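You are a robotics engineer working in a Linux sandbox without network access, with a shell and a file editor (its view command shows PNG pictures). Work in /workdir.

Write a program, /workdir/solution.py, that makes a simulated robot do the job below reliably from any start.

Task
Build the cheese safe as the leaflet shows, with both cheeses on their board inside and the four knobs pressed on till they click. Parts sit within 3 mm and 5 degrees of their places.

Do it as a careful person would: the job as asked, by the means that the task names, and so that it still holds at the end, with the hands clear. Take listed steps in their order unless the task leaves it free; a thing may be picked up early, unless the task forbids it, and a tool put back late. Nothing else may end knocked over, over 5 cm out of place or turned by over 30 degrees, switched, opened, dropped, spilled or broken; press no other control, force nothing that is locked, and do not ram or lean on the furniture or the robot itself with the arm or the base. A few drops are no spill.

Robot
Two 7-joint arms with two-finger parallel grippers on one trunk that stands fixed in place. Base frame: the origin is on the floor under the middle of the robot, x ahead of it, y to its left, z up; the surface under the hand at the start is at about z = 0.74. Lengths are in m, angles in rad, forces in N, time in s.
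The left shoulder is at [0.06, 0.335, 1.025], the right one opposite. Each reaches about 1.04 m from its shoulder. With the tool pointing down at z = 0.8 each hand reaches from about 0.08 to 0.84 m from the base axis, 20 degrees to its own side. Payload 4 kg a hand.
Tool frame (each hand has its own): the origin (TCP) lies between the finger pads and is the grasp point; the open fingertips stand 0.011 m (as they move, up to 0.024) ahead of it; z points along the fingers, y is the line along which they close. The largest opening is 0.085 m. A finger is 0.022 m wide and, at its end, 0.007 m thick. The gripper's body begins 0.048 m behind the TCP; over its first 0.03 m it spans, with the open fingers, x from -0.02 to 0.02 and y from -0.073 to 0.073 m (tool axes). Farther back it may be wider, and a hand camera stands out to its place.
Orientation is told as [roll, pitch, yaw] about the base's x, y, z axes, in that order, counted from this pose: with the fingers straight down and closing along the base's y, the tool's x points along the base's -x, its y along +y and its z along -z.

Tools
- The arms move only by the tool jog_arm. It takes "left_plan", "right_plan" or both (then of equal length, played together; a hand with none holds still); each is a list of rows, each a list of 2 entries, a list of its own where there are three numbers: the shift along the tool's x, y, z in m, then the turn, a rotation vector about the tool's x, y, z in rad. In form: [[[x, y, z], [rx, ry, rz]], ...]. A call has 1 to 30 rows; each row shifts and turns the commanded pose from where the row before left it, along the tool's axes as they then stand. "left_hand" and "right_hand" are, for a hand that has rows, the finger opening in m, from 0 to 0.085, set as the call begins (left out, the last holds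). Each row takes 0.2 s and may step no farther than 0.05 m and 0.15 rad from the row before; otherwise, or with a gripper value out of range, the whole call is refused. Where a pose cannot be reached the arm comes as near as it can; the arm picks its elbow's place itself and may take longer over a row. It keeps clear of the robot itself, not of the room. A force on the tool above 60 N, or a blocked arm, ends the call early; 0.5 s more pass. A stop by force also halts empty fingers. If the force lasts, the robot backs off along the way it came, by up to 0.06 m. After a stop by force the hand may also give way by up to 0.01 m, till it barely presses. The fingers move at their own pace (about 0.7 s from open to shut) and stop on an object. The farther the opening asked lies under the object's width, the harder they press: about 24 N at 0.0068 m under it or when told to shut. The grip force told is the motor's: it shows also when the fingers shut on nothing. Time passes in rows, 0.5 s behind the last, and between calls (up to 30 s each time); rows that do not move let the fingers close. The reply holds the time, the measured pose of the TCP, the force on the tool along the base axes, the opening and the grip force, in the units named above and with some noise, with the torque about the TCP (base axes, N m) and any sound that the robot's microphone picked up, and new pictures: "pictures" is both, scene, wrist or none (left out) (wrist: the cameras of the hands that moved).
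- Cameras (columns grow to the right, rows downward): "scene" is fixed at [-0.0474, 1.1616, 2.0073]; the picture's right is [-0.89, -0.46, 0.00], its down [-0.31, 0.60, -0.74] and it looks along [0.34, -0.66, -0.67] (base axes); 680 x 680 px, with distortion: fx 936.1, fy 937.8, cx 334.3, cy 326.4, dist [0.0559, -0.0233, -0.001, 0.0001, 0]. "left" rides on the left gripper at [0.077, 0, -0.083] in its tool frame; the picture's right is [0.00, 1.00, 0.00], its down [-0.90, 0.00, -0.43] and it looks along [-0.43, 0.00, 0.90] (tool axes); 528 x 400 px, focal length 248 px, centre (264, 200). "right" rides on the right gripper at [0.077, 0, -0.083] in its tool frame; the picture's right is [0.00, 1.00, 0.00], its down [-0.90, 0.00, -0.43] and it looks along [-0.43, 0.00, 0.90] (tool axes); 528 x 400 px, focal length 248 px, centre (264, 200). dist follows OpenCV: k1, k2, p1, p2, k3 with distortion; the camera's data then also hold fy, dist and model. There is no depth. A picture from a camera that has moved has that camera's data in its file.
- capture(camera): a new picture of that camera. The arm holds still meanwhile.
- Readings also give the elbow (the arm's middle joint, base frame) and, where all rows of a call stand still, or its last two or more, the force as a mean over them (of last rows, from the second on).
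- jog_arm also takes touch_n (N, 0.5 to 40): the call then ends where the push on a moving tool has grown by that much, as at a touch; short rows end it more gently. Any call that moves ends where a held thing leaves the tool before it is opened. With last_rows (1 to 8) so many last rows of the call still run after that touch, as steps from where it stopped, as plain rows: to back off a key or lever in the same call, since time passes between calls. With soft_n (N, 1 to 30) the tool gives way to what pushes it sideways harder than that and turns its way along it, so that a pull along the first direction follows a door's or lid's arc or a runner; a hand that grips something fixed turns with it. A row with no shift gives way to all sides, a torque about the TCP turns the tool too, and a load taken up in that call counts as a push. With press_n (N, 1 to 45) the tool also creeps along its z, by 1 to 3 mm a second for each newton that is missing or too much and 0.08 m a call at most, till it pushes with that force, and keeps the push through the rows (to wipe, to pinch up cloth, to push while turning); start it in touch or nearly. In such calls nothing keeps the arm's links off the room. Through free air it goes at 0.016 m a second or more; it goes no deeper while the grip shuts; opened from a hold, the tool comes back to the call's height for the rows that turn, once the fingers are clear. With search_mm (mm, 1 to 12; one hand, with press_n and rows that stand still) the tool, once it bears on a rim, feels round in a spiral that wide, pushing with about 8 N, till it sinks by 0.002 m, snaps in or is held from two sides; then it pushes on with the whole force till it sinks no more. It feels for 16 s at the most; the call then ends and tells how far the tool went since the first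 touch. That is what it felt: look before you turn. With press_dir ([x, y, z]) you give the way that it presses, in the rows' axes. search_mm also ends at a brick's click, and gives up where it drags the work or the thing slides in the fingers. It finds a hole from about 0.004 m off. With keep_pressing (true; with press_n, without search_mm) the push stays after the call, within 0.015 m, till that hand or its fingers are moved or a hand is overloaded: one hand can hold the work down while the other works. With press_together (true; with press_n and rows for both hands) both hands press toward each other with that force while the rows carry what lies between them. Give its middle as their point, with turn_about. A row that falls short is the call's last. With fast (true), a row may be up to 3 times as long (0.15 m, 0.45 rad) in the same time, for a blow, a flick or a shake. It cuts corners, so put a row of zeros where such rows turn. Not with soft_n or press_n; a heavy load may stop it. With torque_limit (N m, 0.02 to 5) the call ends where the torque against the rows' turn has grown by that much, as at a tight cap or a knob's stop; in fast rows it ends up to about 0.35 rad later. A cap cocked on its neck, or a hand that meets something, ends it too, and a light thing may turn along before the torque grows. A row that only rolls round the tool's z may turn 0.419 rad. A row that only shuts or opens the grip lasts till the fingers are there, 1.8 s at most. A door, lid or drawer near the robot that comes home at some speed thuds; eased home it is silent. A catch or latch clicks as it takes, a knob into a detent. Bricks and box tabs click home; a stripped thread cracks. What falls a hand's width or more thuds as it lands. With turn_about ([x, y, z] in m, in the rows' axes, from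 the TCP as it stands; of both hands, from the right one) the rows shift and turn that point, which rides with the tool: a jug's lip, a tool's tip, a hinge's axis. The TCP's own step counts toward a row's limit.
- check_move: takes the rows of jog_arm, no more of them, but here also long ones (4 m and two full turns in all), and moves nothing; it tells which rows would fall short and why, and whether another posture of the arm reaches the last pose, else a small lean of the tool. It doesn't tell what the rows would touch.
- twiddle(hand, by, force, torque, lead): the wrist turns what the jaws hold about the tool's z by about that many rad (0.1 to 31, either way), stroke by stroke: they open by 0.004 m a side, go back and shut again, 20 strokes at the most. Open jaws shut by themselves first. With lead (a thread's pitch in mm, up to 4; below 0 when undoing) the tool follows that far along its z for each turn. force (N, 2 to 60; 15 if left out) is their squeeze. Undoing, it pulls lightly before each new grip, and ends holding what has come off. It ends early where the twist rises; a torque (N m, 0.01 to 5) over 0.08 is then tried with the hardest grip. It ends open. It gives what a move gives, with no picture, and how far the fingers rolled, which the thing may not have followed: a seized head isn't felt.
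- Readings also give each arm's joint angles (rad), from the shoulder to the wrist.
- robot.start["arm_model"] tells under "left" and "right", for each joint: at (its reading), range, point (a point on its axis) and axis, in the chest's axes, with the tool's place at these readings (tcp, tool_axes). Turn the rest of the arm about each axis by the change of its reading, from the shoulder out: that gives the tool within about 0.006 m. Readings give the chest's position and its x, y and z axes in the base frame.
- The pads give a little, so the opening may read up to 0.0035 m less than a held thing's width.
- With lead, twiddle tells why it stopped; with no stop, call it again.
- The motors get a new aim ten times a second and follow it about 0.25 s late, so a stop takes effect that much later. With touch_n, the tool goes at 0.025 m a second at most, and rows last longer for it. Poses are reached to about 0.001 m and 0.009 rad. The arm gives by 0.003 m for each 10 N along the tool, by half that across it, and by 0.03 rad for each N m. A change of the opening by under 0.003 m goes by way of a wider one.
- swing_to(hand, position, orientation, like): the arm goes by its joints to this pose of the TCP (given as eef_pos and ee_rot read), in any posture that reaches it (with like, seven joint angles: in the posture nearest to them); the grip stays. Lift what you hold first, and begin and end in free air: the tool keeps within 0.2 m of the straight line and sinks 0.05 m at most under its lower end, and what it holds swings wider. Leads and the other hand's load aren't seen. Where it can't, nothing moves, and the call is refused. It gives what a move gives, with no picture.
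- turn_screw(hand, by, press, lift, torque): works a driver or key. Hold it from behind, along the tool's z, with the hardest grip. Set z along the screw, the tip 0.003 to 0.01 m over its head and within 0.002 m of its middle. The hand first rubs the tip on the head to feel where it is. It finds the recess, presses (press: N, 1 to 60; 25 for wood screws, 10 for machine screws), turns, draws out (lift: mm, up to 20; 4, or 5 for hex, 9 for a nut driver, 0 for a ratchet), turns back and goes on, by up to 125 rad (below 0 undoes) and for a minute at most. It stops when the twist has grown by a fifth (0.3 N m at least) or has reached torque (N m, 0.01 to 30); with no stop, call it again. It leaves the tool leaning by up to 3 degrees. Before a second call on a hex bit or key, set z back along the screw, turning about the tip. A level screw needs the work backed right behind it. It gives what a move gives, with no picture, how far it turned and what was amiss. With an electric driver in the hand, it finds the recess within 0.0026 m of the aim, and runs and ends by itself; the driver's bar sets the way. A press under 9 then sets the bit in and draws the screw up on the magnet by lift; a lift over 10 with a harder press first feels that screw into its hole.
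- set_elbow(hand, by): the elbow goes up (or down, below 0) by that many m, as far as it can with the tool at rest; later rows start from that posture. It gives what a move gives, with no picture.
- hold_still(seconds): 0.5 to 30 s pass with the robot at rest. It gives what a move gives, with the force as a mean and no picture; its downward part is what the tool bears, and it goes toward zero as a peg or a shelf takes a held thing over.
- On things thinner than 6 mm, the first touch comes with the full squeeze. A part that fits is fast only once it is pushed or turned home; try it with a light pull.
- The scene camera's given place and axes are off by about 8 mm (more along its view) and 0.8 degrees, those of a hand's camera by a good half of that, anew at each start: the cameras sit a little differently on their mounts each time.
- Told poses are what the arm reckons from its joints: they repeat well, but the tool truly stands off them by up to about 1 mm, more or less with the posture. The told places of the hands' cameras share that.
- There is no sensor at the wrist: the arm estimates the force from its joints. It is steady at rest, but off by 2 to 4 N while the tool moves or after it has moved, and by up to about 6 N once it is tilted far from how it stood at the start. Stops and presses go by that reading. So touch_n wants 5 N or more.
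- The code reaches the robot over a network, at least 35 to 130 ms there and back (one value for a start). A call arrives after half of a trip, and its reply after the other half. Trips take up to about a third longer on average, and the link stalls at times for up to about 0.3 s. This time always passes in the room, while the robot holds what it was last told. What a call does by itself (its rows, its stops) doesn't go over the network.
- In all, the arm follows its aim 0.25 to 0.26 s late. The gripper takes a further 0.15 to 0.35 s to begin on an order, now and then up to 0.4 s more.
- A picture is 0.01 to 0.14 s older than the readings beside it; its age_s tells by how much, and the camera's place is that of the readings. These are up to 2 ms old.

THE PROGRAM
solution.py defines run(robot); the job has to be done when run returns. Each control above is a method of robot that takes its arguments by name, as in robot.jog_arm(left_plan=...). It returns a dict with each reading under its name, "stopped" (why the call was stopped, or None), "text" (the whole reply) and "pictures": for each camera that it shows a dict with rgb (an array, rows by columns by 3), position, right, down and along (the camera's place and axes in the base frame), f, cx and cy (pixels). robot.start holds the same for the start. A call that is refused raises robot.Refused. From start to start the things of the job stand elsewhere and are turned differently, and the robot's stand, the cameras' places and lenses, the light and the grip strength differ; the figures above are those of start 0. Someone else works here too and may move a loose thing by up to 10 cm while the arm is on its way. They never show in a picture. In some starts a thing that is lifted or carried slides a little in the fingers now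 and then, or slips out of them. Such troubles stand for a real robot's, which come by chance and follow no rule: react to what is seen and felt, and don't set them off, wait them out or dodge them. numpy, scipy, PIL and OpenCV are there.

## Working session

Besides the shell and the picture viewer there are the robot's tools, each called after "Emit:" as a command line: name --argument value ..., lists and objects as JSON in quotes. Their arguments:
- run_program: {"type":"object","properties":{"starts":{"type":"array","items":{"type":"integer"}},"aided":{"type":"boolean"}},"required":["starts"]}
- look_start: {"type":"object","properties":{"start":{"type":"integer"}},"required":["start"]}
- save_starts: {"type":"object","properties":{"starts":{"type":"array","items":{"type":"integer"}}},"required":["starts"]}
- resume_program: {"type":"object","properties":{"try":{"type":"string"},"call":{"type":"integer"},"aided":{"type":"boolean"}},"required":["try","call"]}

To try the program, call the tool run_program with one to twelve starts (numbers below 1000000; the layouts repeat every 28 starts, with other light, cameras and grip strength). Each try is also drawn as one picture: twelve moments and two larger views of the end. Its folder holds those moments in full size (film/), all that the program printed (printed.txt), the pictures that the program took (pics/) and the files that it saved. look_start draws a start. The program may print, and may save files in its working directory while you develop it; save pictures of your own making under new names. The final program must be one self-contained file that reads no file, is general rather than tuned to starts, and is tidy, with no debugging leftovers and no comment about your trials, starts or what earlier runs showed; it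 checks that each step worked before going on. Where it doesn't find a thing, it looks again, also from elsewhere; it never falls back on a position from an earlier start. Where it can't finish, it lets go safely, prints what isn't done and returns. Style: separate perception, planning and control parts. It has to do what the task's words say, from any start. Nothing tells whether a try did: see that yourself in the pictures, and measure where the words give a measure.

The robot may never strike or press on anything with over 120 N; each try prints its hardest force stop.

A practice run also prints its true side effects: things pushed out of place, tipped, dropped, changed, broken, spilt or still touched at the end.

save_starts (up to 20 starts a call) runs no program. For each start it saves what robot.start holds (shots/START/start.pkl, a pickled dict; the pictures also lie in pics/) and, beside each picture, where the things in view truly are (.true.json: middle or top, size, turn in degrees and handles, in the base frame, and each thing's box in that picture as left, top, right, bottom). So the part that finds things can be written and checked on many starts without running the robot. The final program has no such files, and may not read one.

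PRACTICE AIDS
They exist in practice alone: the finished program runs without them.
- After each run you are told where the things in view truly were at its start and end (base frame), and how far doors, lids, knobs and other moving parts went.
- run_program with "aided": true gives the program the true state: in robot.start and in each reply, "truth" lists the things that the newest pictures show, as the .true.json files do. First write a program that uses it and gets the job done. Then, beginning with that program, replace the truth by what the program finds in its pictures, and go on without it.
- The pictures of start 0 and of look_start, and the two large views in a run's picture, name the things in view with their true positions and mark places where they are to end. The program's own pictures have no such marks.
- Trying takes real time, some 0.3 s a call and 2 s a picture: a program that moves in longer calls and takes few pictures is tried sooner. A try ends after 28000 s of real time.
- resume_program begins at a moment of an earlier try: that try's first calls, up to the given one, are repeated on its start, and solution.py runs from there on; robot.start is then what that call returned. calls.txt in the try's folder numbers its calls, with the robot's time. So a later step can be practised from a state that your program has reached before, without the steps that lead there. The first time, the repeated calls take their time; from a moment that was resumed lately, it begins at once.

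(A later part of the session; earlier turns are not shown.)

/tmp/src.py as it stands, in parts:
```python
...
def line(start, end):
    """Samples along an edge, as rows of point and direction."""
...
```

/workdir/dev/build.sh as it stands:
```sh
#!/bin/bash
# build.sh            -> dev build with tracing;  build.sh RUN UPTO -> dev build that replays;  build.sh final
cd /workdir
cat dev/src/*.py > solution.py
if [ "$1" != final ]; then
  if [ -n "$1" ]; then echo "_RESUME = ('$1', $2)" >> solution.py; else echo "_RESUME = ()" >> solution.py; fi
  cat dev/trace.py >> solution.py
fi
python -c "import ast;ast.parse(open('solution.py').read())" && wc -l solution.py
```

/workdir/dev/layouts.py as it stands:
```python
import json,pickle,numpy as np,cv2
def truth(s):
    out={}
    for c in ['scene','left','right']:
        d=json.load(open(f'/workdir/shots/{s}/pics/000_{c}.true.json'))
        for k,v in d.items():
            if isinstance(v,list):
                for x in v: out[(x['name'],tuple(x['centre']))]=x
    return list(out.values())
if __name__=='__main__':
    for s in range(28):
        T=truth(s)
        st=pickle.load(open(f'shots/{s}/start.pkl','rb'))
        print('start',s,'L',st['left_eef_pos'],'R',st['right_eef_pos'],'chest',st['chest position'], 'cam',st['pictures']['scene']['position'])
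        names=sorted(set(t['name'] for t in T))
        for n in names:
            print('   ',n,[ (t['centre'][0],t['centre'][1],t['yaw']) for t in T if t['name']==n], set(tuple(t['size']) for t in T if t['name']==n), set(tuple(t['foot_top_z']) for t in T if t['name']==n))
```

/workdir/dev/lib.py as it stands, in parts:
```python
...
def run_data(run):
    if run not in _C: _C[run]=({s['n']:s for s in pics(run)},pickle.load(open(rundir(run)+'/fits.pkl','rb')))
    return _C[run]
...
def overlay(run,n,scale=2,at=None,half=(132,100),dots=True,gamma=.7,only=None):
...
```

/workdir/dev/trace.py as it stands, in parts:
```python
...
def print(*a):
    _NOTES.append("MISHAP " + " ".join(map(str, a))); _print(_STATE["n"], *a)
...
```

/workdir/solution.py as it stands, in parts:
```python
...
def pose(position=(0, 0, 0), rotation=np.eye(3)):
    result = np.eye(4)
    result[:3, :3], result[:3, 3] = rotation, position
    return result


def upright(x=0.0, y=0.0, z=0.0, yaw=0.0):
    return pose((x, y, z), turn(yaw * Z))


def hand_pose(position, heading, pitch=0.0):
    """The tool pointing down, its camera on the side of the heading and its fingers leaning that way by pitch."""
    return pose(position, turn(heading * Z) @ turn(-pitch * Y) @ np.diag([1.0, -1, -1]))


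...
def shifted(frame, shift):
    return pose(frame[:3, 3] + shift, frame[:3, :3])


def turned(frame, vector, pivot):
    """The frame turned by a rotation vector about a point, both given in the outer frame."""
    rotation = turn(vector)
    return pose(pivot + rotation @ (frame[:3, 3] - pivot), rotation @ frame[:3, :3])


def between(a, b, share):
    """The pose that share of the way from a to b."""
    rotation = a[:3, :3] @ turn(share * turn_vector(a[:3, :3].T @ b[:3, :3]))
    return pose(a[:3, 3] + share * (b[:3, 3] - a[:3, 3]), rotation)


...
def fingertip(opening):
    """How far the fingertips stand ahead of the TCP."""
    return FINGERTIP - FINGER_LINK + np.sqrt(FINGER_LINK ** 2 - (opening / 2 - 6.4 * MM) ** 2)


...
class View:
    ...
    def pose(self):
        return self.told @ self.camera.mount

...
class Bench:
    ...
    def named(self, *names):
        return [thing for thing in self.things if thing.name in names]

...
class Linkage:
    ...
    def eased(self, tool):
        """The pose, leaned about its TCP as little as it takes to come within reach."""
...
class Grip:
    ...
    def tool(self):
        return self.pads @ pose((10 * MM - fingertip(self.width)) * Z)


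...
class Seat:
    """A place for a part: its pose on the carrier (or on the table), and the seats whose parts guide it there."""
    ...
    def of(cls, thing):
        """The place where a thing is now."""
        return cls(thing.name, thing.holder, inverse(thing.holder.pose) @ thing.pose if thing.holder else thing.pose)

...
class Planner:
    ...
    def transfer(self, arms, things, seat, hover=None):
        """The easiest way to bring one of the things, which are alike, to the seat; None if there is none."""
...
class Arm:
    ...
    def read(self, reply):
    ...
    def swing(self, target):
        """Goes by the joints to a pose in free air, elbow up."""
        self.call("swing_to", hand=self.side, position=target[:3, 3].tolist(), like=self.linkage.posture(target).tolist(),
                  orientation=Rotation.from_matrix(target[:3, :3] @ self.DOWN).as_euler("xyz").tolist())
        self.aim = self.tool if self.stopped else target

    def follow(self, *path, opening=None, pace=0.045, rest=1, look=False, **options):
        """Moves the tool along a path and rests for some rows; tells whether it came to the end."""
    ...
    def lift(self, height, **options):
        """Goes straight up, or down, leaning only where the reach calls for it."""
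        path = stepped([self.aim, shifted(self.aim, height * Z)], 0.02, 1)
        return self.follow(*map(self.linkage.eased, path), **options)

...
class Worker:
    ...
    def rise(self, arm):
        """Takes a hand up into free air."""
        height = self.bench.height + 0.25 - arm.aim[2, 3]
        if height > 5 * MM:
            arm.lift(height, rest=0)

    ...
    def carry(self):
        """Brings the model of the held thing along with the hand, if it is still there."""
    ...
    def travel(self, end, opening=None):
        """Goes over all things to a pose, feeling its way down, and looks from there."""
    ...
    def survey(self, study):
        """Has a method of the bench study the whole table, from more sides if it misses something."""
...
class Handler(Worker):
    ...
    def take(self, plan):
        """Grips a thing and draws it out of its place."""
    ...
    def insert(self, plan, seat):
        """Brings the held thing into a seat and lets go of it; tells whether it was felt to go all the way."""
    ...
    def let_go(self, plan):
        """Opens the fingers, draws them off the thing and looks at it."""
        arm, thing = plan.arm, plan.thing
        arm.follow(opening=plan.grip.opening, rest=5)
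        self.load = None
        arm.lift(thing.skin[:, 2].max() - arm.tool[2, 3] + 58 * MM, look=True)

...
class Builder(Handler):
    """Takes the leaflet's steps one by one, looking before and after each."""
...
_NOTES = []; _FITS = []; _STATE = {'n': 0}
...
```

```bash
cd /workdir/dev; cat util.py; cat > x.py <<'E'
from lib import *
r='018_start75'
P,F=run_data(r);print(sorted(P))
ims=[overlay(r,n,2,at=(264,200),half=(130,200),dots=False) for n in (158,162,163,170)]
cv2.imwrite('a.png',np.hstack(ims)[:,:,::-1])
E
python x.py
```

```text
import pickle,numpy as np,cv2
def shots(run):
    L=pickle.load(open(f'/workdir/runs/{run}/log.pkl','rb'));out=[]
    for e in L:
        for k,p in (e['out'].get('pictures') or {}).items():
            out.append(dict(tag=e['tag'],side=k,pic=p,out=e['out']))
    return out
def show(ims,name='a',cols=2,scale=1,gamma=0.8,labels=None):
    o=[]
    for i,im in enumerate(ims):
        im=(255*(im/255.)**gamma).astype(np.uint8)
        im=cv2.resize(np.ascontiguousarray(im[...,::-1]),None,fx=scale,fy=scale,interpolation=cv2.INTER_CUBIC)
        cv2.putText(im,str(labels[i] if labels is not None else i),(4,18),0,0.6,(0,0,255),2);o.append(im)
    H=max(x.shape[0] for x in o);W=max(x.shape[1] for x in o)
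    o=[cv2.copyMakeBorder(x,0,H-x.shape[0],0,W-x.shape[1],0) for x in o]
    while len(o)%cols:o.append(o[0]*0)
    cv2.imwrite(f'/workdir/dev/{name}.png',np.vstack([np.hstack(o[i:i+cols]) for i in range(0,len(o),cols)]))
import glob
def rundir(run):
    return glob.glob(f'/workdir/runs/{int(run):03d}_*')[0] if str(run).isdigit() else f'/workdir/runs/{run}'
def load_log(run):
    L=pickle.load(open(rundir(run)+'/log.pkl','rb'))
    for e in L:
        if isinstance(e[2],dict):
            for p in (e[2].get('pictures') or {}).values():
                if 'png' in p: p['rgb']=cv2.imdecode(p.pop('png'),1)
    return L
def pics(run):
    return [dict(n=e[3],side=k,pic=p,out=e[2]) for e in load_log(run)[1:] if isinstance(e[2],dict) for k,p in (e[2].get('pictures') or {}).items()]
[3, 5, 7, 9, 12, 14, 16, 18, 20, 22, 26, 27, 30, 34, 36, 40, 41, 45, 49, 51, 53, 56, 58, 61, 63, 65, 71, 72, 75, 79, 81, 85, 86, 89, 93, 95, 99, 100, 103, 105, 107, 111, 112, 115, 117, 119, 123, 124, 127, 129, 131, 135, 136, 138, 141, 143, 145, 149, 150, 151, 154, 156, 158, 162, 163, 167, 170, 171, 172, 177, 180, 183, 185, 188, 190, 194, 195, 196, 199, 203, 207, 209, 213, 214, 218, 222, 225, 227, 230, 232, 236, 237, 242, 246, 248, 253, 254, 259, 263, 265, 270, 271, 273, 275, 276, 280, 284, 286, 290, 291, 296, 300, 302, 306, 307, 311, 313, 315, 320, 322, 324, 326, 328, 330, 332, 334, 336, 339, 343, 345, 347, 350]
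```

View /workdir/dev/a.png

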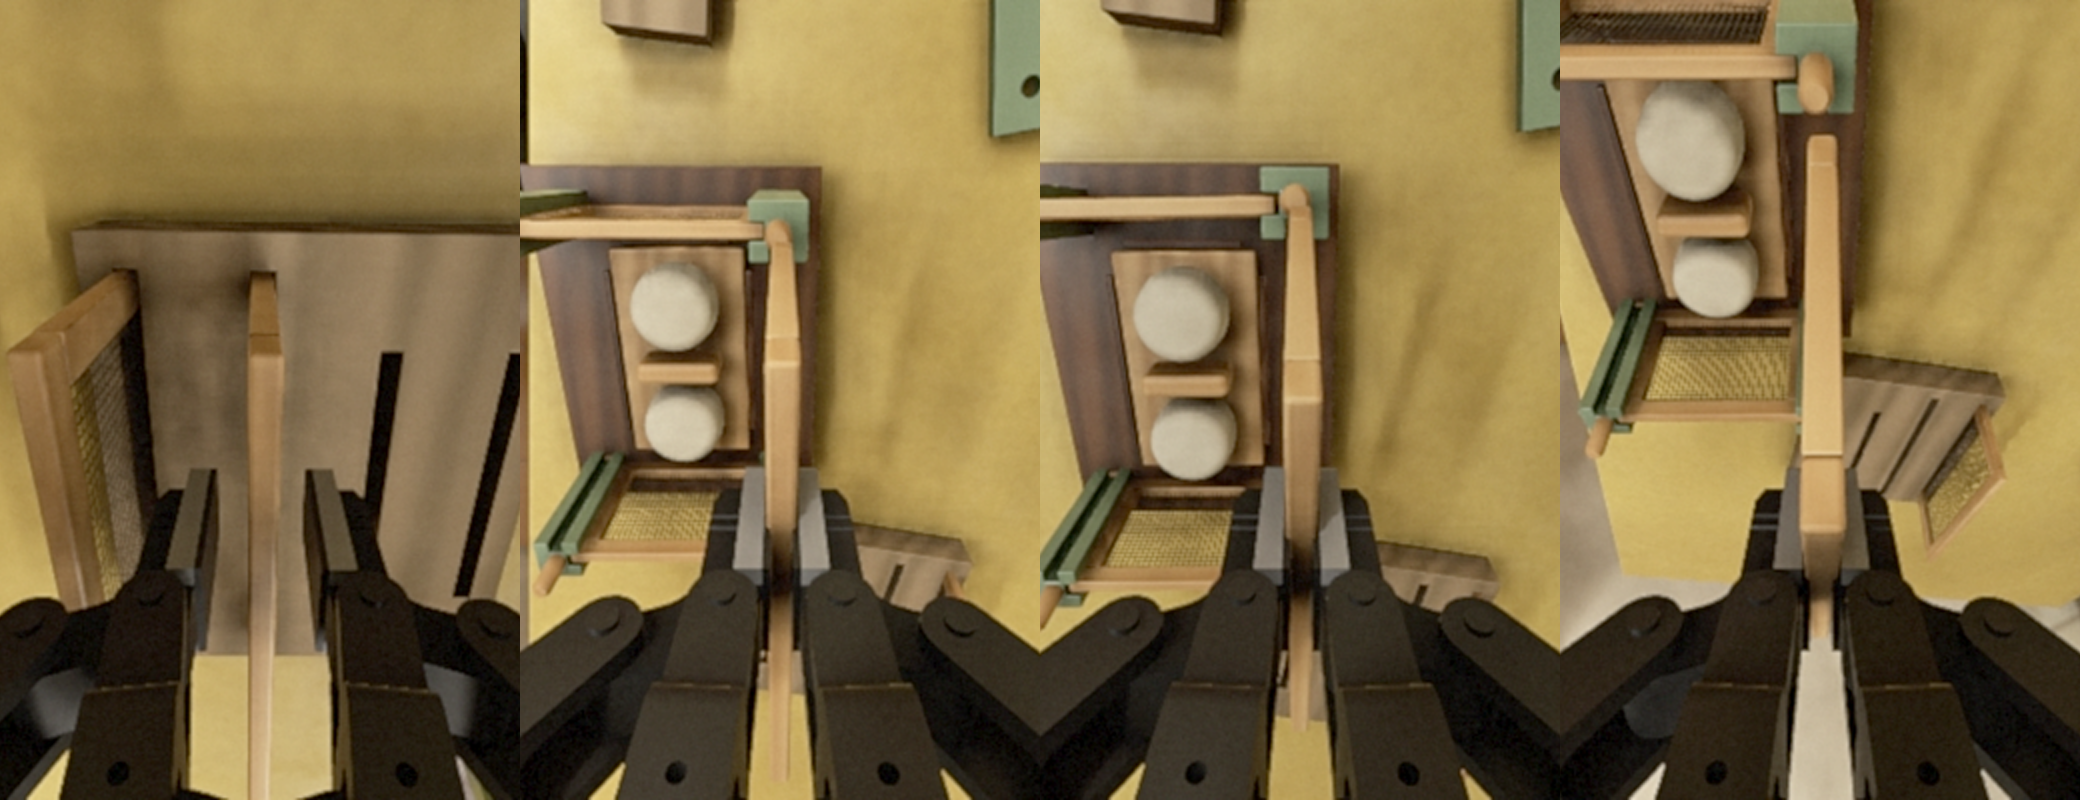

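```bash
cd /workdir; cat > dev/slips.py <<'E'
# slides per pick, from the TRUE lines of aided runs
import sys,re,glob
import numpy as np
for d in sum([sorted(glob.glob(f'/workdir/runs/{a}*')) for a in sys.argv[1:]],[]):
    out=[];last=None;n=0;picks=0;name=''
    for l in open(d+'/notes.txt'):
        if l.startswith('PLAN'): name=l.split()[1];last=None;picks+=1;live=True
        elif l.startswith('INSERT'): live=False
        elif l[0].isdigit():
            n=l.split()[0];line=l
            if 'thud' in l: out.append(f'thud@{n}')
        elif l.startswith('MISHAP') and ('fell' in l or 'slipped' in l): out.append(f'{name}@{n} DROP')
        elif 'TRUE' in l and picks and live:
            v=np.array(re.findall(r'-?\d+\.?\d*',l),float)
            if last is not None and (np.abs(v[:3]-last[:3]).max()>3) and np.abs(v[:3]).max()<60: out.append(f'{name}@{n}[{line.split()[4]}] {v[:3].astype(int).tolist()} t{v[3]:.0f}')
            last=v
    print(d.split('/')[-1],picks,'picks:',' | '.join(out[:9]))
E
python dev/slips.py 018; grep -n "fell\|thud" -B3 runs/017_start71/notes.txt | grep -v "fit " | cut -c1-160 | head -40
```

```text
018_start57 16 picks: 
018_start71 6 picks: post@99[r6] [-1, 0, 20] t1 | post@100[r12] [7, 1, 19] t19 | post@105[r4] [12, 0, 17] t16 | post@129[r3] [23, 0, -11] t85 | thud@132
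018_start74 16 picks: 
018_start75 18 picks: thud@55 | long@161[r30] [2, 0, 8] t6 | long@163[r5] [9, 0, 9] t16 | long@164[r2] [14, 0, 10] t16 | long@167[r2] [23, 0, 9] t25 | long@172[r2] [28, 0, 8] t18 | long@173[r5] [41, -1, -2] t44 | thud@323 | thud@327
018_start80 16 picks: 
82-53 jog r t195 r4 p[0.5654, -0.5193, 0.7692] F[0.4, 1.0, 0.0] w0.0441 g4.0 q3 0.01 _hand=0.0424  
83-54 jog r t197 r6 p[0.5656, -0.5192, 0.7938] F[0.4, 0.8, -0.5] w0.0441 g3.7 q3 0.01   
84-55 jog r t199 r16 p[0.5426, -0.3697, 0.822] F[-0.1, 2.6, 0.0] w0.042 g0.0 q3 -0.00  stopped in row 8 (right hand): the held thing left the tool 
85:MISHAP the cheese fell out of the fingers; trying again
--
101-65 jog r t221 r4 p[0.5508, -0.4931, 0.7692] F[-0.1, 1.1, 0.8] w0.0441 g3.9 q3 0.07 _hand=0.0424  
102-66 jog r t223 r6 p[0.5501, -0.493, 0.794] F[0.0, 0.6, 0.2] w0.0441 g3.9 q3 0.08   
103-67 jog r t226 r14 p[0.5167, -0.2222, 0.8212] F[-0.3, 0.7, 0.8] w0.042 g0.0 q3 0.02  stopped in row 12 (right hand): the held thing left the tool 
104:MISHAP the cheese fell out of the fingers; trying again
--
267-154 jog r t454 r2 p[0.7045, -0.3016, 0.8421] F[0.4, -1.0, 0.8] w0.0224 g0.0 q3 -0.38   
268-155 jog r t457 r6 p[0.7045, -0.3016, 0.8422] F[0.2, -0.9, 1.5] w0.0061 g23.1 q3 -0.38 _hand=0  
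269-156 jog r t458 r6 p[0.7042, -0.3019, 0.867] F[1.2, 0.0, -1.0] w0.0061 g23.5 q3 -0.39   
270:157 jog r t462 r11 p[0.6175, -0.1349, 0.9836] F[0.9, 0.3, 1.2] w0.0 g17.7 q3 -0.40  stopped in row 11 (right hand): the held thing left the tool ['heard: th
271:MISHAP the short panel fell out of the fingers; trying again
```

```bash
cd /workdir; cat > dev/exp/slip.py <<'E'

def _exp(robot):
    b = Builder(robot); b.survey(b.bench.discover)
    names = ['post', 'short panel', 'long panel', 'knob', 'cheese', 'board', 'roof']
    for rep in range(2):
        for thing in b.bench.named(*names):
            try:
                origin = Seat.of(thing)
                plan = b.planner.transfer(b.arms, [thing], origin)
                if not plan or plan.cost > 0.5: continue
                b.take(plan); arm = plan.arm; low = arm.aim
                up = arm.linkage.eased(shifted(low, 0.13 * Z)); side = arm.linkage.eased(shifted(up, (-0.06, 0.1 * -arm.outward * np.sign(-arm.outward * (0 - low[1, 3]) + 1e-9), 0)))
                for p in (between(low, up, .5), up, side, up, side, up, up):
                    arm.follow(p, rest=2); b.carry()
                arm.follow(low, touch_n=6); arm.lift(-0.03, touch_n=6); b.carry()
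                _NOTES.append('INSERT')
                thing.pose, thing.holder = origin.goal, origin.carrier
                b.let_go(plan)
            except Mishap as m:
                print(m)
                b.load = None; b.arm.follow(opening=0.05, rest=4); b.rise(b.arm)
                b.bench.things.remove(thing)
_run = _exp
E
dev/build.sh; cat dev/exp/slip.py >> solution.py
```

```text
1746 solution.py
```

Emit:
run_program --starts '[71,75]' --aided true

```text
start 71: the program ran to its end; ended at 1154 s after 476 calls; force stops 0; side effects: cs knob3 on the floor; picture: runs/019_start71/film.png
truly, at the start (base frame, m): cheese safe base middle [0.54, -0.134, 0.757], turned 179.0 degrees; corner post middle [0.539, 0.235, 0.811], turned -104.0 degrees; corner post middle [0.528, 0.187, 0.811], turned -104.0 degrees; corner post middle [0.516, 0.138, 0.811], turned -104.0 degrees; corner post middle [0.504, 0.09, 0.811], turned -104.0 degrees; short gauze panel middle [0.704, -0.302, 0.792], turned -88.0 degrees; short gauze panel middle [0.744, -0.301, 0.792], turned -88.0 degrees; long gauze panel middle [0.784, -0.299, 0.792], turned -88.0 degrees; long gauze panel middle [0.824, -0.298, 0.792], turned -88.0 degrees; cheese board middle [0.764, -0.109, 0.758], turned 93.0 degrees; small goat cheese middle [0.565, -0.519, 0.755], turned -94.0 degrees; small goat cheese middle [0.564, -0.33, 0.755], turned -118.0 degrees; cheese safe roof middle [0.691, 0.111, 0.761], turned -107.0 degrees; wooden knob middle [0.865, 0.219, 0.753], turned 35.0 degrees; wooden knob middle [0.573, 0.36, 0.753], turned 81.0 degrees; wooden knob middle [0.562, 0.405, 0.753], turned 151.0 degrees
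truly, at the end (base frame, m): cheese safe base middle [0.54, -0.134, 0.757], turned 179.0 degrees; corner post middle [0.537, 0.236, 0.811], turned -104.0 degrees; corner post middle [0.527, 0.186, 0.811], turned -104.0 degrees; corner post middle [0.516, 0.137, 0.811], turned -104.0 degrees; corner post middle [0.504, 0.089, 0.811], turned -103.0 degrees; short gauze panel middle [0.704, -0.302, 0.792], turned -89.0 degrees; short gauze panel middle [0.744, -0.3, 0.792], turned -89.0 degrees; long gauze panel middle [0.784, -0.299, 0.792], turned -88.0 degrees; long gauze panel middle [0.824, -0.298, 0.792], turned -88.0 degrees; cheese board middle [0.765, -0.111, 0.758], turned 93.0 degrees; small goat cheese middle [0.565, -0.521, 0.755], turned -96.0 degrees; small goat cheese middle [0.564, -0.332, 0.755], turned -117.0 degrees; cheese safe roof middle [0.7, 0.125, 0.761], turned -108.0 degrees; wooden knob middle [0.809, 0.281, 0.753], turned 40.0 degrees; wooden knob middle [0.571, 0.358, 0.753], turned 81.0 degrees; wooden knob middle [0.559, 0.403, 0.753], turned 150.0 degrees
207 the knob isn't where it was
222 the knob fell out of the fingers
270 the roof fell out of the fingers
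476 calls 476 real 690 cpu 31

start 75: the program ran to its end; ended at 1108 s after 442 calls; force stops 0; side effects: none; picture: runs/019_start75/film.png
truly, at the start (base frame, m): cheese safe base middle [0.561, -0.161, 0.757], turned -78.0 degrees; corner post middle [0.506, 0.17, 0.811], turned -84.0 degrees; corner post middle [0.511, 0.121, 0.811], turned -84.0 degrees; corner post middle [0.517, 0.071, 0.811], turned -84.0 degrees; corner post middle [0.522, 0.021, 0.811], turned -84.0 degrees; short gauze panel middle [0.705, -0.371, 0.792], turned -90.0 degrees; short gauze panel middle [0.745, -0.371, 0.792], turned -90.0 degrees; long gauze panel middle [0.785, -0.371, 0.792], turned -90.0 degrees; long gauze panel middle [0.825, -0.37, 0.792], turned -90.0 degrees; cheese board middle [0.727, -0.556, 0.758], turned 71.0 degrees; small goat cheese middle [0.893, -0.439, 0.755], turned -25.0 degrees; small goat cheese middle [0.603, -0.551, 0.755], turned -111.0 degrees; cheese safe roof middle [0.74, 0.11, 0.761], turned 112.0 degrees; wooden knob middle [0.64, 0.374, 0.753], turned -168.0 degrees; wooden knob middle [0.758, 0.321, 0.753], turned -28.0 degrees; wooden knob middle [0.588, 0.296, 0.753], turned 173.0 degrees
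truly, at the end (base frame, m): cheese safe base middle [0.561, -0.161, 0.757], turned -78.0 degrees; corner post middle [0.506, 0.17, 0.811], turned -84.0 degrees; corner post middle [0.512, 0.121, 0.811], turned -84.0 degrees; corner post middle [0.516, 0.071, 0.811], turned -83.0 degrees; corner post middle [0.521, 0.021, 0.811], turned -84.0 degrees; short gauze panel middle [0.706, -0.372, 0.792], turned -90.0 degrees; short gauze panel middle [0.745, -0.371, 0.792], turned -90.0 degrees; long gauze panel middle [0.785, -0.371, 0.792], turned -90.0 degrees; long gauze panel middle [0.825, -0.37, 0.792], turned -90.0 degrees; cheese board middle [0.727, -0.556, 0.758], turned 71.0 degrees; small goat cheese middle [0.893, -0.439, 0.755], turned -25.0 degrees; small goat cheese middle [0.603, -0.552, 0.755], turned -112.0 degrees; cheese safe roof middle [0.742, 0.11, 0.761], turned 111.0 degrees; wooden knob middle [0.691, 0.341, 0.753], turned -167.0 degrees; wooden knob middle [0.759, 0.322, 0.753], turned -27.0 degrees; wooden knob middle [0.589, 0.298, 0.753], turned 172.0 degrees
216 the knob fell out of the fingers
237 the knob isn't where it was
442 calls 442 real 675 cpu 35
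```

```bash
cd /workdir; sed -i 's/np.abs(v\[:3\]-last\[:3\]).max()>3/np.abs(v[:3]-last[:3]).max()>2/; s/out\[:9\]/out[:14]/' dev/slips.py; python dev/slips.py 019; for r in 019_start71 019_start75; do grep -B7 "fell out" runs/$r/notes.txt | grep -v "fit " | cut -c1-150; done; grep PLAN runs/019_start71/notes.txt | awk '{printf "%s ", $2}'
```

```text
019_start71 26 picks: thud@222 | knob@222 DROP | thud@270 | roof@270 DROP | short@280[r6] [1, 0, 15] t0 | cheese@418[r3] [0, 0, -3] t0 | cheese@437[r3] [0, 1, -3] t0
019_start75 24 picks: thud@216 | knob@216 DROP | cheese@403[r3] [-1, 0, -4] t0
     TRUE [-72. -98. 155.] tilt 0
220 jog l t590 r5 p[0.7043, 0.3626, 0.9234] F[-0.1, -1.1, -0.8] w0.0224 g24.7 q3 -0.20   
     TRUE [-132.    3.  155.] tilt 0
221 jog l t591 r5 p[0.6438, 0.2622, 0.9237] F[-0.4, 1.3, -1.8] w0.0224 g24.8 q3 -0.21   
     TRUE [-72. -98. 156.] tilt 0
222 jog l t594 r5 p[0.7044, 0.3623, 0.9238] F[1.4, 0.6, -2.2] w0.0 g19.8 q3 -0.19  stopped in row 5 (left hand): the held thing left the tool ['heard:
     TRUE [-132.    3.  155.] tilt 0
MISHAP the knob fell out of the fingers
--
     TRUE [ 1. -0.  3.] tilt 0
268 jog l t690 r5 p[0.6909, 0.1096, 0.9349] F[0.7, -1.1, -2.6] w0.0315 g24.5 q3 -0.19   
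     TRUE [ 1. -1.  3.] tilt 0
269 jog l t692 r5 p[0.63, 0.0092, 0.9354] F[1.4, 0.5, -4.5] w0.0315 g25.3 q3 -0.19   
     TRUE [ 1. -0.  3.] tilt 0
270 jog l t694 r5 p[0.6903, 0.1097, 0.9356] F[0.5, -0.6, -1.6] w0.0 g20.2 q3 -0.18  stopped in row 5 (left hand): the held thing left the tool ['heard
     TRUE [  4. -18. 157.] tilt 0
MISHAP the roof fell out of the fingers
     TRUE [  47. -126.   86.] tilt 0
214 jog l t583 r4 p[0.583, 0.1644, 0.9227] F[-0.1, 2.1, -0.2] w0.0229 g43.4 q3 -0.11   
     TRUE [  53. -126.  151.] tilt 0
215 jog l t585 r5 p[0.5229, 0.0641, 0.922] F[-0.5, 3.3, 1.7] w0.0229 g44.0 q3 -0.12   
     TRUE [ 136. -208.  142.] tilt 0
216 jog l t586 r5 p[0.5832, 0.1645, 0.9224] F[-0.7, 1.3, 0.6] w0.0072 g2.0 q3 -0.10   ['heard: thud']
     TRUE [  53. -127.  150.] tilt 0
MISHAP the knob fell out of the fingers
roof short short board post post post post cheese cheese knob knob knob knob roof short short board post post post post cheese cheese knob knob 
```

```bash
cd /workdir; cat > dev/exp/pinch.py <<'E'

def _exp(robot):
    b = Builder(robot); b.survey(b.bench.discover)
    _STATE['held'] = None
    def truth(name, near):
        tr = robot.log[-1][2]['truth']; tr = tr['things'] if isinstance(tr, dict) else tr
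        t = min((t for t in tr if name in t['name']), key=lambda t: np.linalg.norm(np.array(t['centre']) - near))
        _NOTES.append(f"TRUTH {t['centre']} yaw {t['yaw']} tilt {t['tilt']} {t['foot_top_z']}"); return t
    H = b.bench.height
    for name in ('short', 'long'):
        thing = b.bench.named(name + ' panel')[0]
        spot = upright(0.6, -0.56 if name == 'short' else -0.7, H + 0.002, np.pi / 2)
        if name == 'long': spot = upright(0.6, -0.56, H + 0.002, np.pi / 2) @ pose((0.14 * -1, 0, 0))
        plan = b.planner.transfer(b.arms[1:], [thing], Seat(thing.name, None, spot))
        b.take(plan); arm = plan.arm; _STATE['held'] = None
        b.travel(spot @ plan.likeness @ plan.grip.tool)
        arm.follow(turned(arm.aim, -0.4 * Y, spot[:3, 3]))
        arm.follow(opening=0.085, rest=5); b.load = None; arm.lift(0.12, look=True)
        t = truth(name, spot[:3, 3]); c = np.array(t['centre'])
        far = c + 0.038 * X
        down = lambda z, w: hand_pose((far[0], far[1], H + z + fingertip(w)), np.pi / 2)
        arm.follow(down(0.06, 0.022), opening=0.022, look=True)
        arm.follow(down(0.009, 0.022), look=True)
        arm.follow(down(-0.004, 0.022), touch_n=5, rest=3)
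        _NOTES.append(f"TIP {(arm.tool[2, 3] - fingertip(0.022) - H) * 1e3:.1f}"); truth(name, c)
        arm.lift(0.0012, rest=3)
        _NOTES.append(f"TIP {(arm.tool[2, 3] - fingertip(0.022) - H) * 1e3:.1f}")
        arm.follow(opening=0, rest=6, look=True); truth(name, c)
        arm.lift(0.03, pace=0.008, look=True); truth(name, c)
        arm.lift(0.1, look=True); truth(name, c)
        for _ in range(3):
            arm.follow(turned(arm.aim, -np.pi / 6 * Y, arm.aim[:3, 3]), look=True); truth(name, c)
            _NOTES.append(f"Q {arm.angles}")
        arm.follow(shifted(arm.aim, (H + 0.085 - arm.aim[2, 3]) * Z), look=True); truth(name, c)
        arm.follow(shifted(arm.aim, -0.0035 * Z), pace=0.001, look=True); truth(name, c)
        arm.follow(opening=0.022, rest=5); truth(name, c)
        arm.follow(shifted(arm.aim, -0.04 * X), look=True); truth(name, c)
        arm.follow(shifted(arm.aim, 0.12 * Z)); arm.follow(turned(arm.aim, np.pi / 2 * Y, arm.aim[:3, 3]), look=True); truth(name, c)
        thing.pose = spot
_run = _exp
E
dev/build.sh; cat dev/exp/pinch.py >> solution.py; python - <<'E'
import pickle
s=pickle.load(open('/workdir/shots/1/start.pkl','rb'));print(s['arm_model']['right']['range'])
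E
python -c "
import sys;sys.path.insert(0,'dev')
from layouts import truth
for s in range(28):
    T=truth(s);print(s,[(t['name'][-6:],t['centre'][:2]) for t in T if t['centre'][1]<-0.47])"
```

```text
1746 solution.py
[[-3.05433, 3.05433], [-2.19911, 2.19911], [-3.05433, 3.05433], [0.03491, 2.53073], [-3.05433, 3.05433], [-2.04204, 2.04204], [-3.05433, 3.05433]]
0 [('cheese', [0.845, -0.498]), ('cheese', [0.7, -0.565])]
1 [('cheese', [0.722, -0.646])]
2 [(' board', [0.479, -0.502]), ('cheese', [0.648, -0.64])]
3 [('cheese', [0.556, -0.559]), ('cheese', [0.771, -0.558])]
4 [('cheese', [0.617, -0.5])]
5 [(' board', [0.632, -0.543]), ('cheese', [0.386, -0.541])]
6 [('cheese', [0.613, -0.597]), ('cheese', [0.828, -0.538])]
7 [(' panel', [0.631, -0.471]), (' panel', [0.668, -0.484]), ('cheese', [0.754, -0.67])]
8 [('cheese', [0.503, -0.559]), ('cheese', [0.76, -0.574])]
9 [('cheese', [0.789, -0.523]), ('cheese', [0.621, -0.499])]
10 [(' board', [0.43, -0.531]), ('cheese', [0.573, -0.689])]
11 []
12 [('cheese', [0.794, -0.496]), ('cheese', [0.635, -0.504])]
13 [('cheese', [0.526, -0.612]), ('cheese', [0.493, -0.505])]
14 [('cheese', [0.481, -0.48])]
15 [('cheese', [0.566, -0.519])]
16 [('cheese', [0.635, -0.587])]
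17 [('cheese', [0.737, -0.567]), ('cheese', [0.831, -0.529])]
18 []
19 [(' board', [0.727, -0.556]), ('cheese', [0.603, -0.551])]
20 [(' panel', [0.571, -0.474]), (' board', [0.475, -0.564]), ('cheese', [0.712, -0.612]), ('cheese', [0.611, -0.688])]
21 [(' board', [0.451, -0.483]), ('cheese', [0.674, -0.558])]
22 [(' board', [0.539, -0.498])]
23 [('cheese', [0.589, -0.564])]
24 [('cheese', [0.729, -0.595])]
25 [('cheese', [0.554, -0.564]), ('cheese', [0.699, -0.538])]
26 [('cheese', [0.636, -0.534]), ('cheese', [0.919, -0.537])]
27 [('cheese', [0.391, -0.498]), ('cheese', [0.497, -0.512])]
```

```bash
cd /workdir; python -c "
import sys;sys.path.insert(0,'dev')
from layouts import truth
for s in (11,18): print([(t['name'][-6:],t['centre'][:2]) for t in truth(s) if t['centre'][1]<-0.3 or 'base' in t['name']])"
python - <<'E'
s=open('/workdir/dev/exp/pinch.py').read()
s=s.replace("for name in ('short', 'long'):","for name in ['short' if abs(b.bench.named('base')[0].pose[0,3]-0.677)<0.005 else 'long']:")
s=s.replace("spot = upright(0.6, -0.56 if name == 'short' else -0.7, H + 0.002, np.pi / 2)","spot = upright(0.64, -0.6, H + 0.002, np.pi / 2)")
s=s.replace("        if name == 'long': spot = upright(0.6, -0.56, H + 0.002, np.pi / 2) @ pose((0.14 * -1, 0, 0))\n","")
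open('/workdir/dev/exp/pinch.py','w').write(s)
E
dev/build.sh; cat dev/exp/pinch.py >> solution.py
```

```text
[('e base', [0.476, -0.045]), (' panel', [0.582, -0.343]), (' panel', [0.622, -0.341]), (' panel', [0.662, -0.338]), (' panel', [0.702, -0.336]), ('cheese', [0.457, -0.412])]
[('e base', [0.677, -0.069]), ('cheese', [0.623, -0.456]), ('cheese', [0.834, -0.409])]
1746 solution.py
```

Emit:
run_program --starts '[74,39]' --aided true

```text
start 74: the program ran to its end; ended at 174 s after 45 calls; force stops 0; side effects: none; picture: runs/020_start74/film.png
truly, at the start (base frame, m): cheese safe base middle [0.677, -0.068, 0.757], turned -88.0 degrees; corner post middle [0.52, 0.288, 0.811], turned -79.0 degrees; corner post middle [0.529, 0.239, 0.811], turned -79.0 degrees; corner post middle [0.539, 0.19, 0.811], turned -79.0 degrees; corner post middle [0.548, 0.141, 0.811], turned -79.0 degrees; short gauze panel middle [0.625, -0.283, 0.792], turned -95.0 degrees; short gauze panel middle [0.665, -0.286, 0.792], turned -95.0 degrees; long gauze panel middle [0.705, -0.289, 0.792], turned -95.0 degrees; long gauze panel middle [0.745, -0.293, 0.792], turned -95.0 degrees; cheese board middle [0.498, -0.229, 0.758], turned -33.0 degrees; small goat cheese middle [0.623, -0.456, 0.755], turned 47.0 degrees; small goat cheese middle [0.834, -0.409, 0.755], turned 145.0 degrees; cheese safe roof middle [0.756, 0.148, 0.761], turned 174.0 degrees; wooden knob middle [0.578, 0.463, 0.753], turned 2.0 degrees; wooden knob middle [0.612, 0.324, 0.753], turned 10.0 degrees; wooden knob middle [0.705, 0.266, 0.753], turned 32.0 degrees
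truly, at the end (base frame, m): cheese safe base middle [0.677, -0.068, 0.757], turned -88.0 degrees; corner post middle [0.52, 0.288, 0.811], turned -79.0 degrees; corner post middle [0.529, 0.239, 0.811], turned -79.0 degrees; corner post middle [0.539, 0.19, 0.811], turned -79.0 degrees; corner post middle [0.548, 0.141, 0.811], turned -79.0 degrees; short gauze panel middle [0.608, -0.599, 0.743], turned 90.0 degrees; short gauze panel middle [0.665, -0.286, 0.792], turned -95.0 degrees; long gauze panel middle [0.705, -0.289, 0.792], turned -95.0 degrees; long gauze panel middle [0.745, -0.293, 0.792], turned -95.0 degrees; cheese board middle [0.498, -0.229, 0.758], turned -33.0 degrees; small goat cheese middle [0.623, -0.456, 0.755], turned 47.0 degrees; small goat cheese middle [0.834, -0.409, 0.755], turned 145.0 degrees; cheese safe roof middle [0.756, 0.148, 0.761], turned 174.0 degrees; wooden knob middle [0.578, 0.463, 0.753], turned 2.0 degrees; wooden knob middle [0.612, 0.324, 0.753], turned 10.0 degrees; wooden knob middle [0.705, 0.266, 0.753], turned 32.0 degrees
45 calls 45 real 113 cpu 23

start 39: the program ran to its end; ended at 173 s after 46 calls; force stops 0; side effects: none; picture: runs/020_start39/film.png
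truly, at the start (base frame, m): cheese safe base middle [0.476, -0.045, 0.757], turned 179.0 degrees; corner post middle [0.459, 0.238, 0.811], turned -97.0 degrees; corner post middle [0.454, 0.188, 0.811], turned -97.0 degrees; corner post middle [0.448, 0.138, 0.811], turned -97.0 degrees; corner post middle [0.442, 0.089, 0.811], turned -97.0 degrees; short gauze panel middle [0.582, -0.343, 0.792], turned -87.0 degrees; short gauze panel middle [0.622, -0.341, 0.792], turned -87.0 degrees; long gauze panel middle [0.662, -0.338, 0.792], turned -87.0 degrees; long gauze panel middle [0.702, -0.336, 0.792], turned -87.0 degrees; cheese board middle [0.399, -0.243, 0.758], turned -64.0 degrees; small goat cheese middle [0.511, -0.21, 0.755], turned -125.0 degrees; small goat cheese middle [0.457, -0.412, 0.755], turned -75.0 degrees; cheese safe roof middle [0.594, 0.198, 0.761], turned -90.0 degrees; wooden knob middle [0.55, 0.406, 0.753], turned 145.0 degrees; wooden knob middle [0.381, 0.089, 0.753], turned -78.0 degrees; wooden knob middle [0.752, 0.156, 0.753], turned -63.0 degrees
truly, at the end (base frame, m): cheese safe base middle [0.476, -0.045, 0.757], turned 179.0 degrees; corner post middle [0.459, 0.238, 0.811], turned -97.0 degrees; corner post middle [0.454, 0.188, 0.811], turned -97.0 degrees; corner post middle [0.448, 0.138, 0.811], turned -97.0 degrees; corner post middle [0.442, 0.089, 0.811], turned -97.0 degrees; short gauze panel middle [0.582, -0.343, 0.792], turned -87.0 degrees; short gauze panel middle [0.622, -0.341, 0.792], turned -87.0 degrees; long gauze panel middle [0.609, -0.6, 0.743], turned -87.0 degrees; long gauze panel middle [0.702, -0.336, 0.792], turned -87.0 degrees; cheese board middle [0.399, -0.243, 0.758], turned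 -64.0 degrees; small goat cheese middle [0.511, -0.21, 0.755], turned -125.0 degrees; cheese safe roof middle [0.594, 0.198, 0.761], turned -90.0 degrees; wooden knob middle [0.55, 0.406, 0.753], turned 145.0 degrees; wooden knob middle [0.381, 0.089, 0.753], turned -78.0 degrees; wooden knob middle [0.752, 0.156, 0.753], turned -63.0 degrees; wooden knob middle [0.358, 0.272, 0.753], turned -78.0 degrees
46 calls 46 real 115 cpu 22
```

```bash
cd /workdir; for r in 020_start74 020_start39; do grep -v "fit \|TRUE" runs/$r/notes.txt | sed -n '27,75p' | cut -c1-130; done | head -75; cd dev; cat > x.py <<'E'
from lib import *
r='020_start74'
P,F=run_data(r);print(sorted(P))
ns=[n for n in sorted(P) if n>27][:6]
ims=[overlay(r,n,1,dots=False) for n in ns]
cv2.imwrite('a.png',np.vstack([np.hstack(ims[:3]),np.hstack(ims[3:])])[:,:,::-1])
E
python x.py
```

```text
26 jog r t139 r4 p[0.6407, -0.5999, 0.8234] F[0.0, -1.0, 0.7] w0.0056 g36.8 q3 0.83 uch_n=12 wrist  
27 jog r t140 r4 p[0.6089, -0.5998, 0.8169] F[-0.5, -0.1, 0.4] w0.0056 g36.6 q3 0.55   
28 jog r t143 r5 p[0.609, -0.6003, 0.817] F[1.3, 0.0, -0.1] w0.0851 g0.0 q3 0.56 _hand=0.085  
29 jog r t145 r8 p[0.6087, -0.6001, 0.9377] F[-1.1, -0.7, -1.8] w0.0851 g0.1 q3 0.69 wrist  
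TRUTH [0.608, -0.599, 0.743] yaw 90.0 tilt 90 [0.74, 0.746]
30 jog r t150 r24 p[0.6391, -0.5993, 0.8457] F[0.1, 0.4, 1.0] w0.0218 g0.1 q3 1.74 _hand=0.022 wrist  ['right hand out of reach, a
31 jog r t151 r6 p[0.6392, -0.5991, 0.8452] F[1.1, -1.0, 1.3] w0.0218 g0.1 q3 1.74 wrist  ['right hand out of reach, approached as
32 jog r t152 r8 p[0.6392, -0.5991, 0.8452] F[1.1, -1.2, 0.8] w0.0218 g0.0 q3 1.74 uch_n=5  ['right hand out of reach, approached 
TIP 81.6
TRUTH [0.608, -0.599, 0.743] yaw 90.0 tilt 90 [0.74, 0.746]
33 jog r t153 r4 p[0.6393, -0.5988, 0.8464] F[1.0, -0.5, -0.5] w0.0218 g0.0 q3 1.74   
TIP 82.8
34 jog r t156 r6 p[0.6392, -0.599, 0.8473] F[-0.1, -0.1, -1.9] w0.0 g31.7 q3 1.74 _hand=0 wrist  
TRUTH [0.608, -0.599, 0.743] yaw 90.0 tilt 90 [0.74, 0.746]
35 jog r t157 r5 p[0.64, -0.5977, 0.862] F[-0.4, -1.2, 0.1] w0.0 g31.4 q3 1.80 wrist  ['right hand out of reach, approached as far
TRUTH [0.608, -0.599, 0.743] yaw 90.0 tilt 90 [0.74, 0.746]
36 jog r t158 r7 p[0.6401, -0.5956, 0.8784] F[0.3, -0.7, -0.9] w0.0 g31.5 q3 1.81 wrist  ['right hand out of reach, approached as 
TRUTH [0.608, -0.599, 0.743] yaw 90.0 tilt 90 [0.74, 0.746]
37 jog r t160 r5 p[0.6406, -0.5957, 0.8779] F[-0.7, -0.5, -0.6] w0.0 g30.9 q3 1.73 wrist  
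TRUTH [0.608, -0.599, 0.743] yaw 90.0 tilt 90 [0.74, 0.746]
Q [ 0.232  1.36   1.731  1.735 -1.883  1.538 -2.621]
38 jog r t161 r5 p[0.6394, -0.5959, 0.8778] F[1.2, -1.6, -1.3] w0.0 g30.9 q3 1.46 wrist  
TRUTH [0.608, -0.599, 0.743] yaw 90.0 tilt 90 [0.74, 0.746]
Q [ 0.175  1.424  1.464  2.107 -2.553  1.679 -2.218]
39 jog r t163 r5 p[0.6398, -0.5958, 0.8779] F[1.7, -1.7, -2.1] w0.0 g31.1 q3 0.78 wrist  
TRUTH [0.608, -0.599, 0.743] yaw 90.0 tilt 90 [0.74, 0.746]
Q [-0.108  1.41   0.784  2.082 -3.06   1.981 -1.709]
40 jog r t164 r3 p[0.64, -0.5958, 0.8245] F[1.3, -0.2, -1.2] w0.0 g31.2 q3 0.58 wrist  
TRUTH [0.608, -0.599, 0.743] yaw 90.0 tilt 90 [0.74, 0.746]
41 jog r t166 r5 p[0.6404, -0.5954, 0.8211] F[0.5, -0.4, -4.4] w0.0 g31.3 q3 0.48 wrist  
TRUTH [0.608, -0.599, 0.743] yaw 90.0 tilt 90 [0.74, 0.746]
42 jog r t168 r5 p[0.6403, -0.5954, 0.8209] F[0.9, -0.4, -4.1] w0.0218 g0.1 q3 0.48 _hand=0.022  
TRUTH [0.608, -0.599, 0.743] yaw 90.0 tilt 90 [0.74, 0.746]
43 jog r t169 r2 p[0.5999, -0.596, 0.8209] F[1.9, -2.2, -1.6] w0.0218 g0.1 q3 0.38 wrist  
TRUTH [0.608, -0.599, 0.743] yaw 90.0 tilt 90 [0.74, 0.746]
44 jog r t170 r4 p[0.5993, -0.5954, 0.941] F[2.0, -1.9, -3.2] w0.0218 g0.1 q3 0.17   
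45 jog r t174 r13 p[0.5998, -0.5958, 0.9413] F[0.4, -0.2, 0.0] w0.0218 g0.0 q3 1.44 wrist  
TRUTH [0.608, -0.599, 0.743] yaw 90.0 tilt 90 [0.74, 0.746]
26 jog r t137 r11 p[0.6392, -0.6243, 0.8549] F[0.0, -0.9, 0.3] w0.0056 g24.3 q3 0.77   
27 jog r t139 r2 p[0.6394, -0.6237, 0.8234] F[-0.1, -0.6, 1.0] w0.0056 g24.2 q3 0.79 uch_n=12 wrist  
28 jog r t140 r4 p[0.608, -0.6242, 0.817] F[0.0, -0.5, -0.6] w0.0056 g24.0 q3 0.49   
29 jog r t142 r5 p[0.6081, -0.6239, 0.8173] F[0.2, -1.0, 0.1] w0.0851 g0.1 q3 0.49 _hand=0.085  
30 jog r t145 r8 p[0.6071, -0.6235, 0.938] F[-0.2, -0.9, -0.3] w0.0851 g0.0 q3 0.62 wrist  
TRUTH [0.609, -0.6, 0.743] yaw -87.0 tilt 90 [0.74, 0.746]
31 jog r t150 r24 p[0.6396, -0.605, 0.8457] F[-0.8, -0.9, 0.9] w0.0221 g0.0 q3 1.72 _hand=0.022 wrist  ['right hand out of reach, 
32 jog r t150 r6 p[0.6396, -0.605, 0.8459] F[-0.7, -0.8, 1.4] w0.0221 g0.1 q3 1.72 wrist  ['right hand out of reach, approached as
33 jog r t151 r8 p[0.6395, -0.605, 0.8459] F[-0.7, -0.8, 1.4] w0.0221 g0.1 q3 1.72 uch_n=5  ['right hand out of reach, approached 
TIP 81.9
TRUTH [0.609, -0.6, 0.743] yaw -87.0 tilt 90 [0.74, 0.746]
34 jog r t152 r4 p[0.6393, -0.6046, 0.8472] F[0.2, -0.8, 0.3] w0.0221 g0.0 q3 1.74   
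TIP 83.2
35 jog r t155 r6 p[0.6393, -0.6046, 0.8472] F[0.0, -0.3, 0.4] w0.0 g20.6 q3 1.74 _hand=0 wrist  
TRUTH [0.609, -0.6, 0.743] yaw -87.0 tilt 90 [0.74, 0.746]
36 jog r t156 r5 p[0.6392, -0.6038, 0.864] F[0.8, -0.6, -0.4] w0.0 g20.5 q3 1.80 wrist  ['right hand out of reach, approached as f
TRUTH [0.609, -0.6, 0.743] yaw -87.0 tilt 90 [0.74, 0.746]
37 jog r t157 r7 p[0.6393, -0.601, 0.879] F[1.3, -0.3, 0.6] w0.0 g20.6 q3 1.80 wrist  ['right hand out of reach, approached as far
TRUTH [0.609, -0.6, 0.743] yaw -87.0 tilt 90 [0.74, 0.746]
38 jog r t159 r5 p[0.6392, -0.6012, 0.8793] F[-0.4, -0.9, -0.6] w0.0 g20.9 q3 1.71 wrist  
TRUTH [0.609, -0.6, 0.743] yaw -87.0 tilt 90 [0.74, 0.746]
Q [ 0.215  1.34   1.712  1.726 -1.873  1.531 -2.609]
39 jog r t160 r5 p[0.6387, -0.6016, 0.8792] F[-0.2, -1.5, -0.9] w0.0 g20.1 q3 1.45 wrist  
TRUTH [0.609, -0.6, 0.743] yaw -87.0 tilt 90 [0.74, 0.746]
Q [ 0.154  1.408  1.449  2.096 -2.543  1.679 -2.197]
40 jog r t162 r5 p[0.6395, -0.6012, 0.8794] F[0.7, -1.8, -0.7] w0.0 g20.7 q3 0.82 wrist  
TRUTH [0.609, -0.6, 0.743] yaw -87.0 tilt 90 [0.74, 0.746]
Q [-0.11   1.424  0.82   2.07  -3.054  1.988 -1.745]
41 jog r t163 r3 p[0.6391, -0.6015, 0.8253] F[-0.6, -1.0, -2.2] w0.0 g20.9 q3 0.61 wrist  
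TRUTH [0.609, -0.6, 0.743] yaw -87.0 tilt 90 [0.74, 0.746]
42 jog r t165 r5 p[0.6391, -0.6011, 0.8226] F[-0.5, -0.8, -2.2] w0.0 g20.8 q3 0.51 wrist  
TRUTH [0.609, -0.6, 0.743] yaw -87.0 tilt 90 [0.74, 0.746]
43 jog r t167 r5 p[0.6392, -0.601, 0.8226] F[-0.5, -0.7, -2.4] w0.0221 g0.1 q3 0.51 _hand=0.022  
TRUTH [0.609, -0.6, 0.743] yaw -87.0 tilt 90 [0.74, 0.746]
44 jog r t168 r2 p[0.5992, -0.6018, 0.8227] F[1.3, -1.3, -1.3] w0.0221 g0.0 q3 0.41 wrist  
TRUTH [0.609, -0.6, 0.743] yaw -87.0 tilt 90 [0.74, 0.746]
45 jog r t170 r4 p[0.5993, -0.6013, 0.9425] F[1.0, -1.6, -2.2] w0.0221 g0.1 q3 0.19   
[3, 5, 7, 9, 12, 14, 16, 18, 20, 22, 26, 29, 30, 31, 34, 35, 36, 37, 38, 39, 40, 41, 43, 45]
```

View /workdir/dev/a.png

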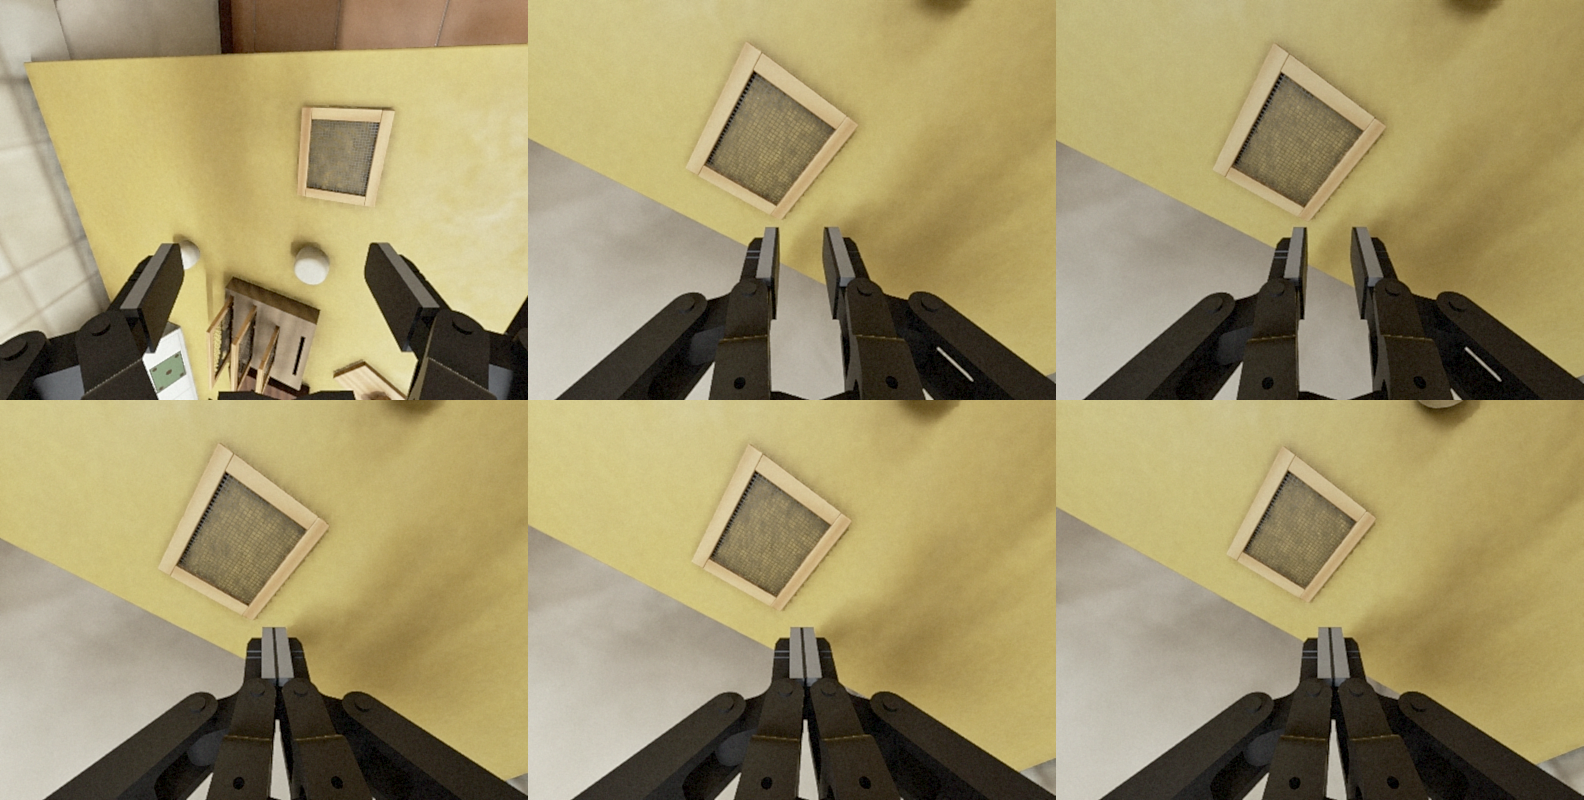

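```bash
cd /workdir; python - <<'E'
s=open('/workdir/dev/exp/pinch.py').read()
s=s.replace("arm.follow(down(0.06, 0.022), opening=0.022, look=True)","b.rise(arm); arm.swing(down(0.2, 0.022)); arm.follow(down(0.06, 0.022), opening=0.022, look=True)")
open('/workdir/dev/exp/pinch.py','w').write(s)
E
dev/build.sh; cat dev/exp/pinch.py >> solution.py
```

```text
1746 solution.py
```

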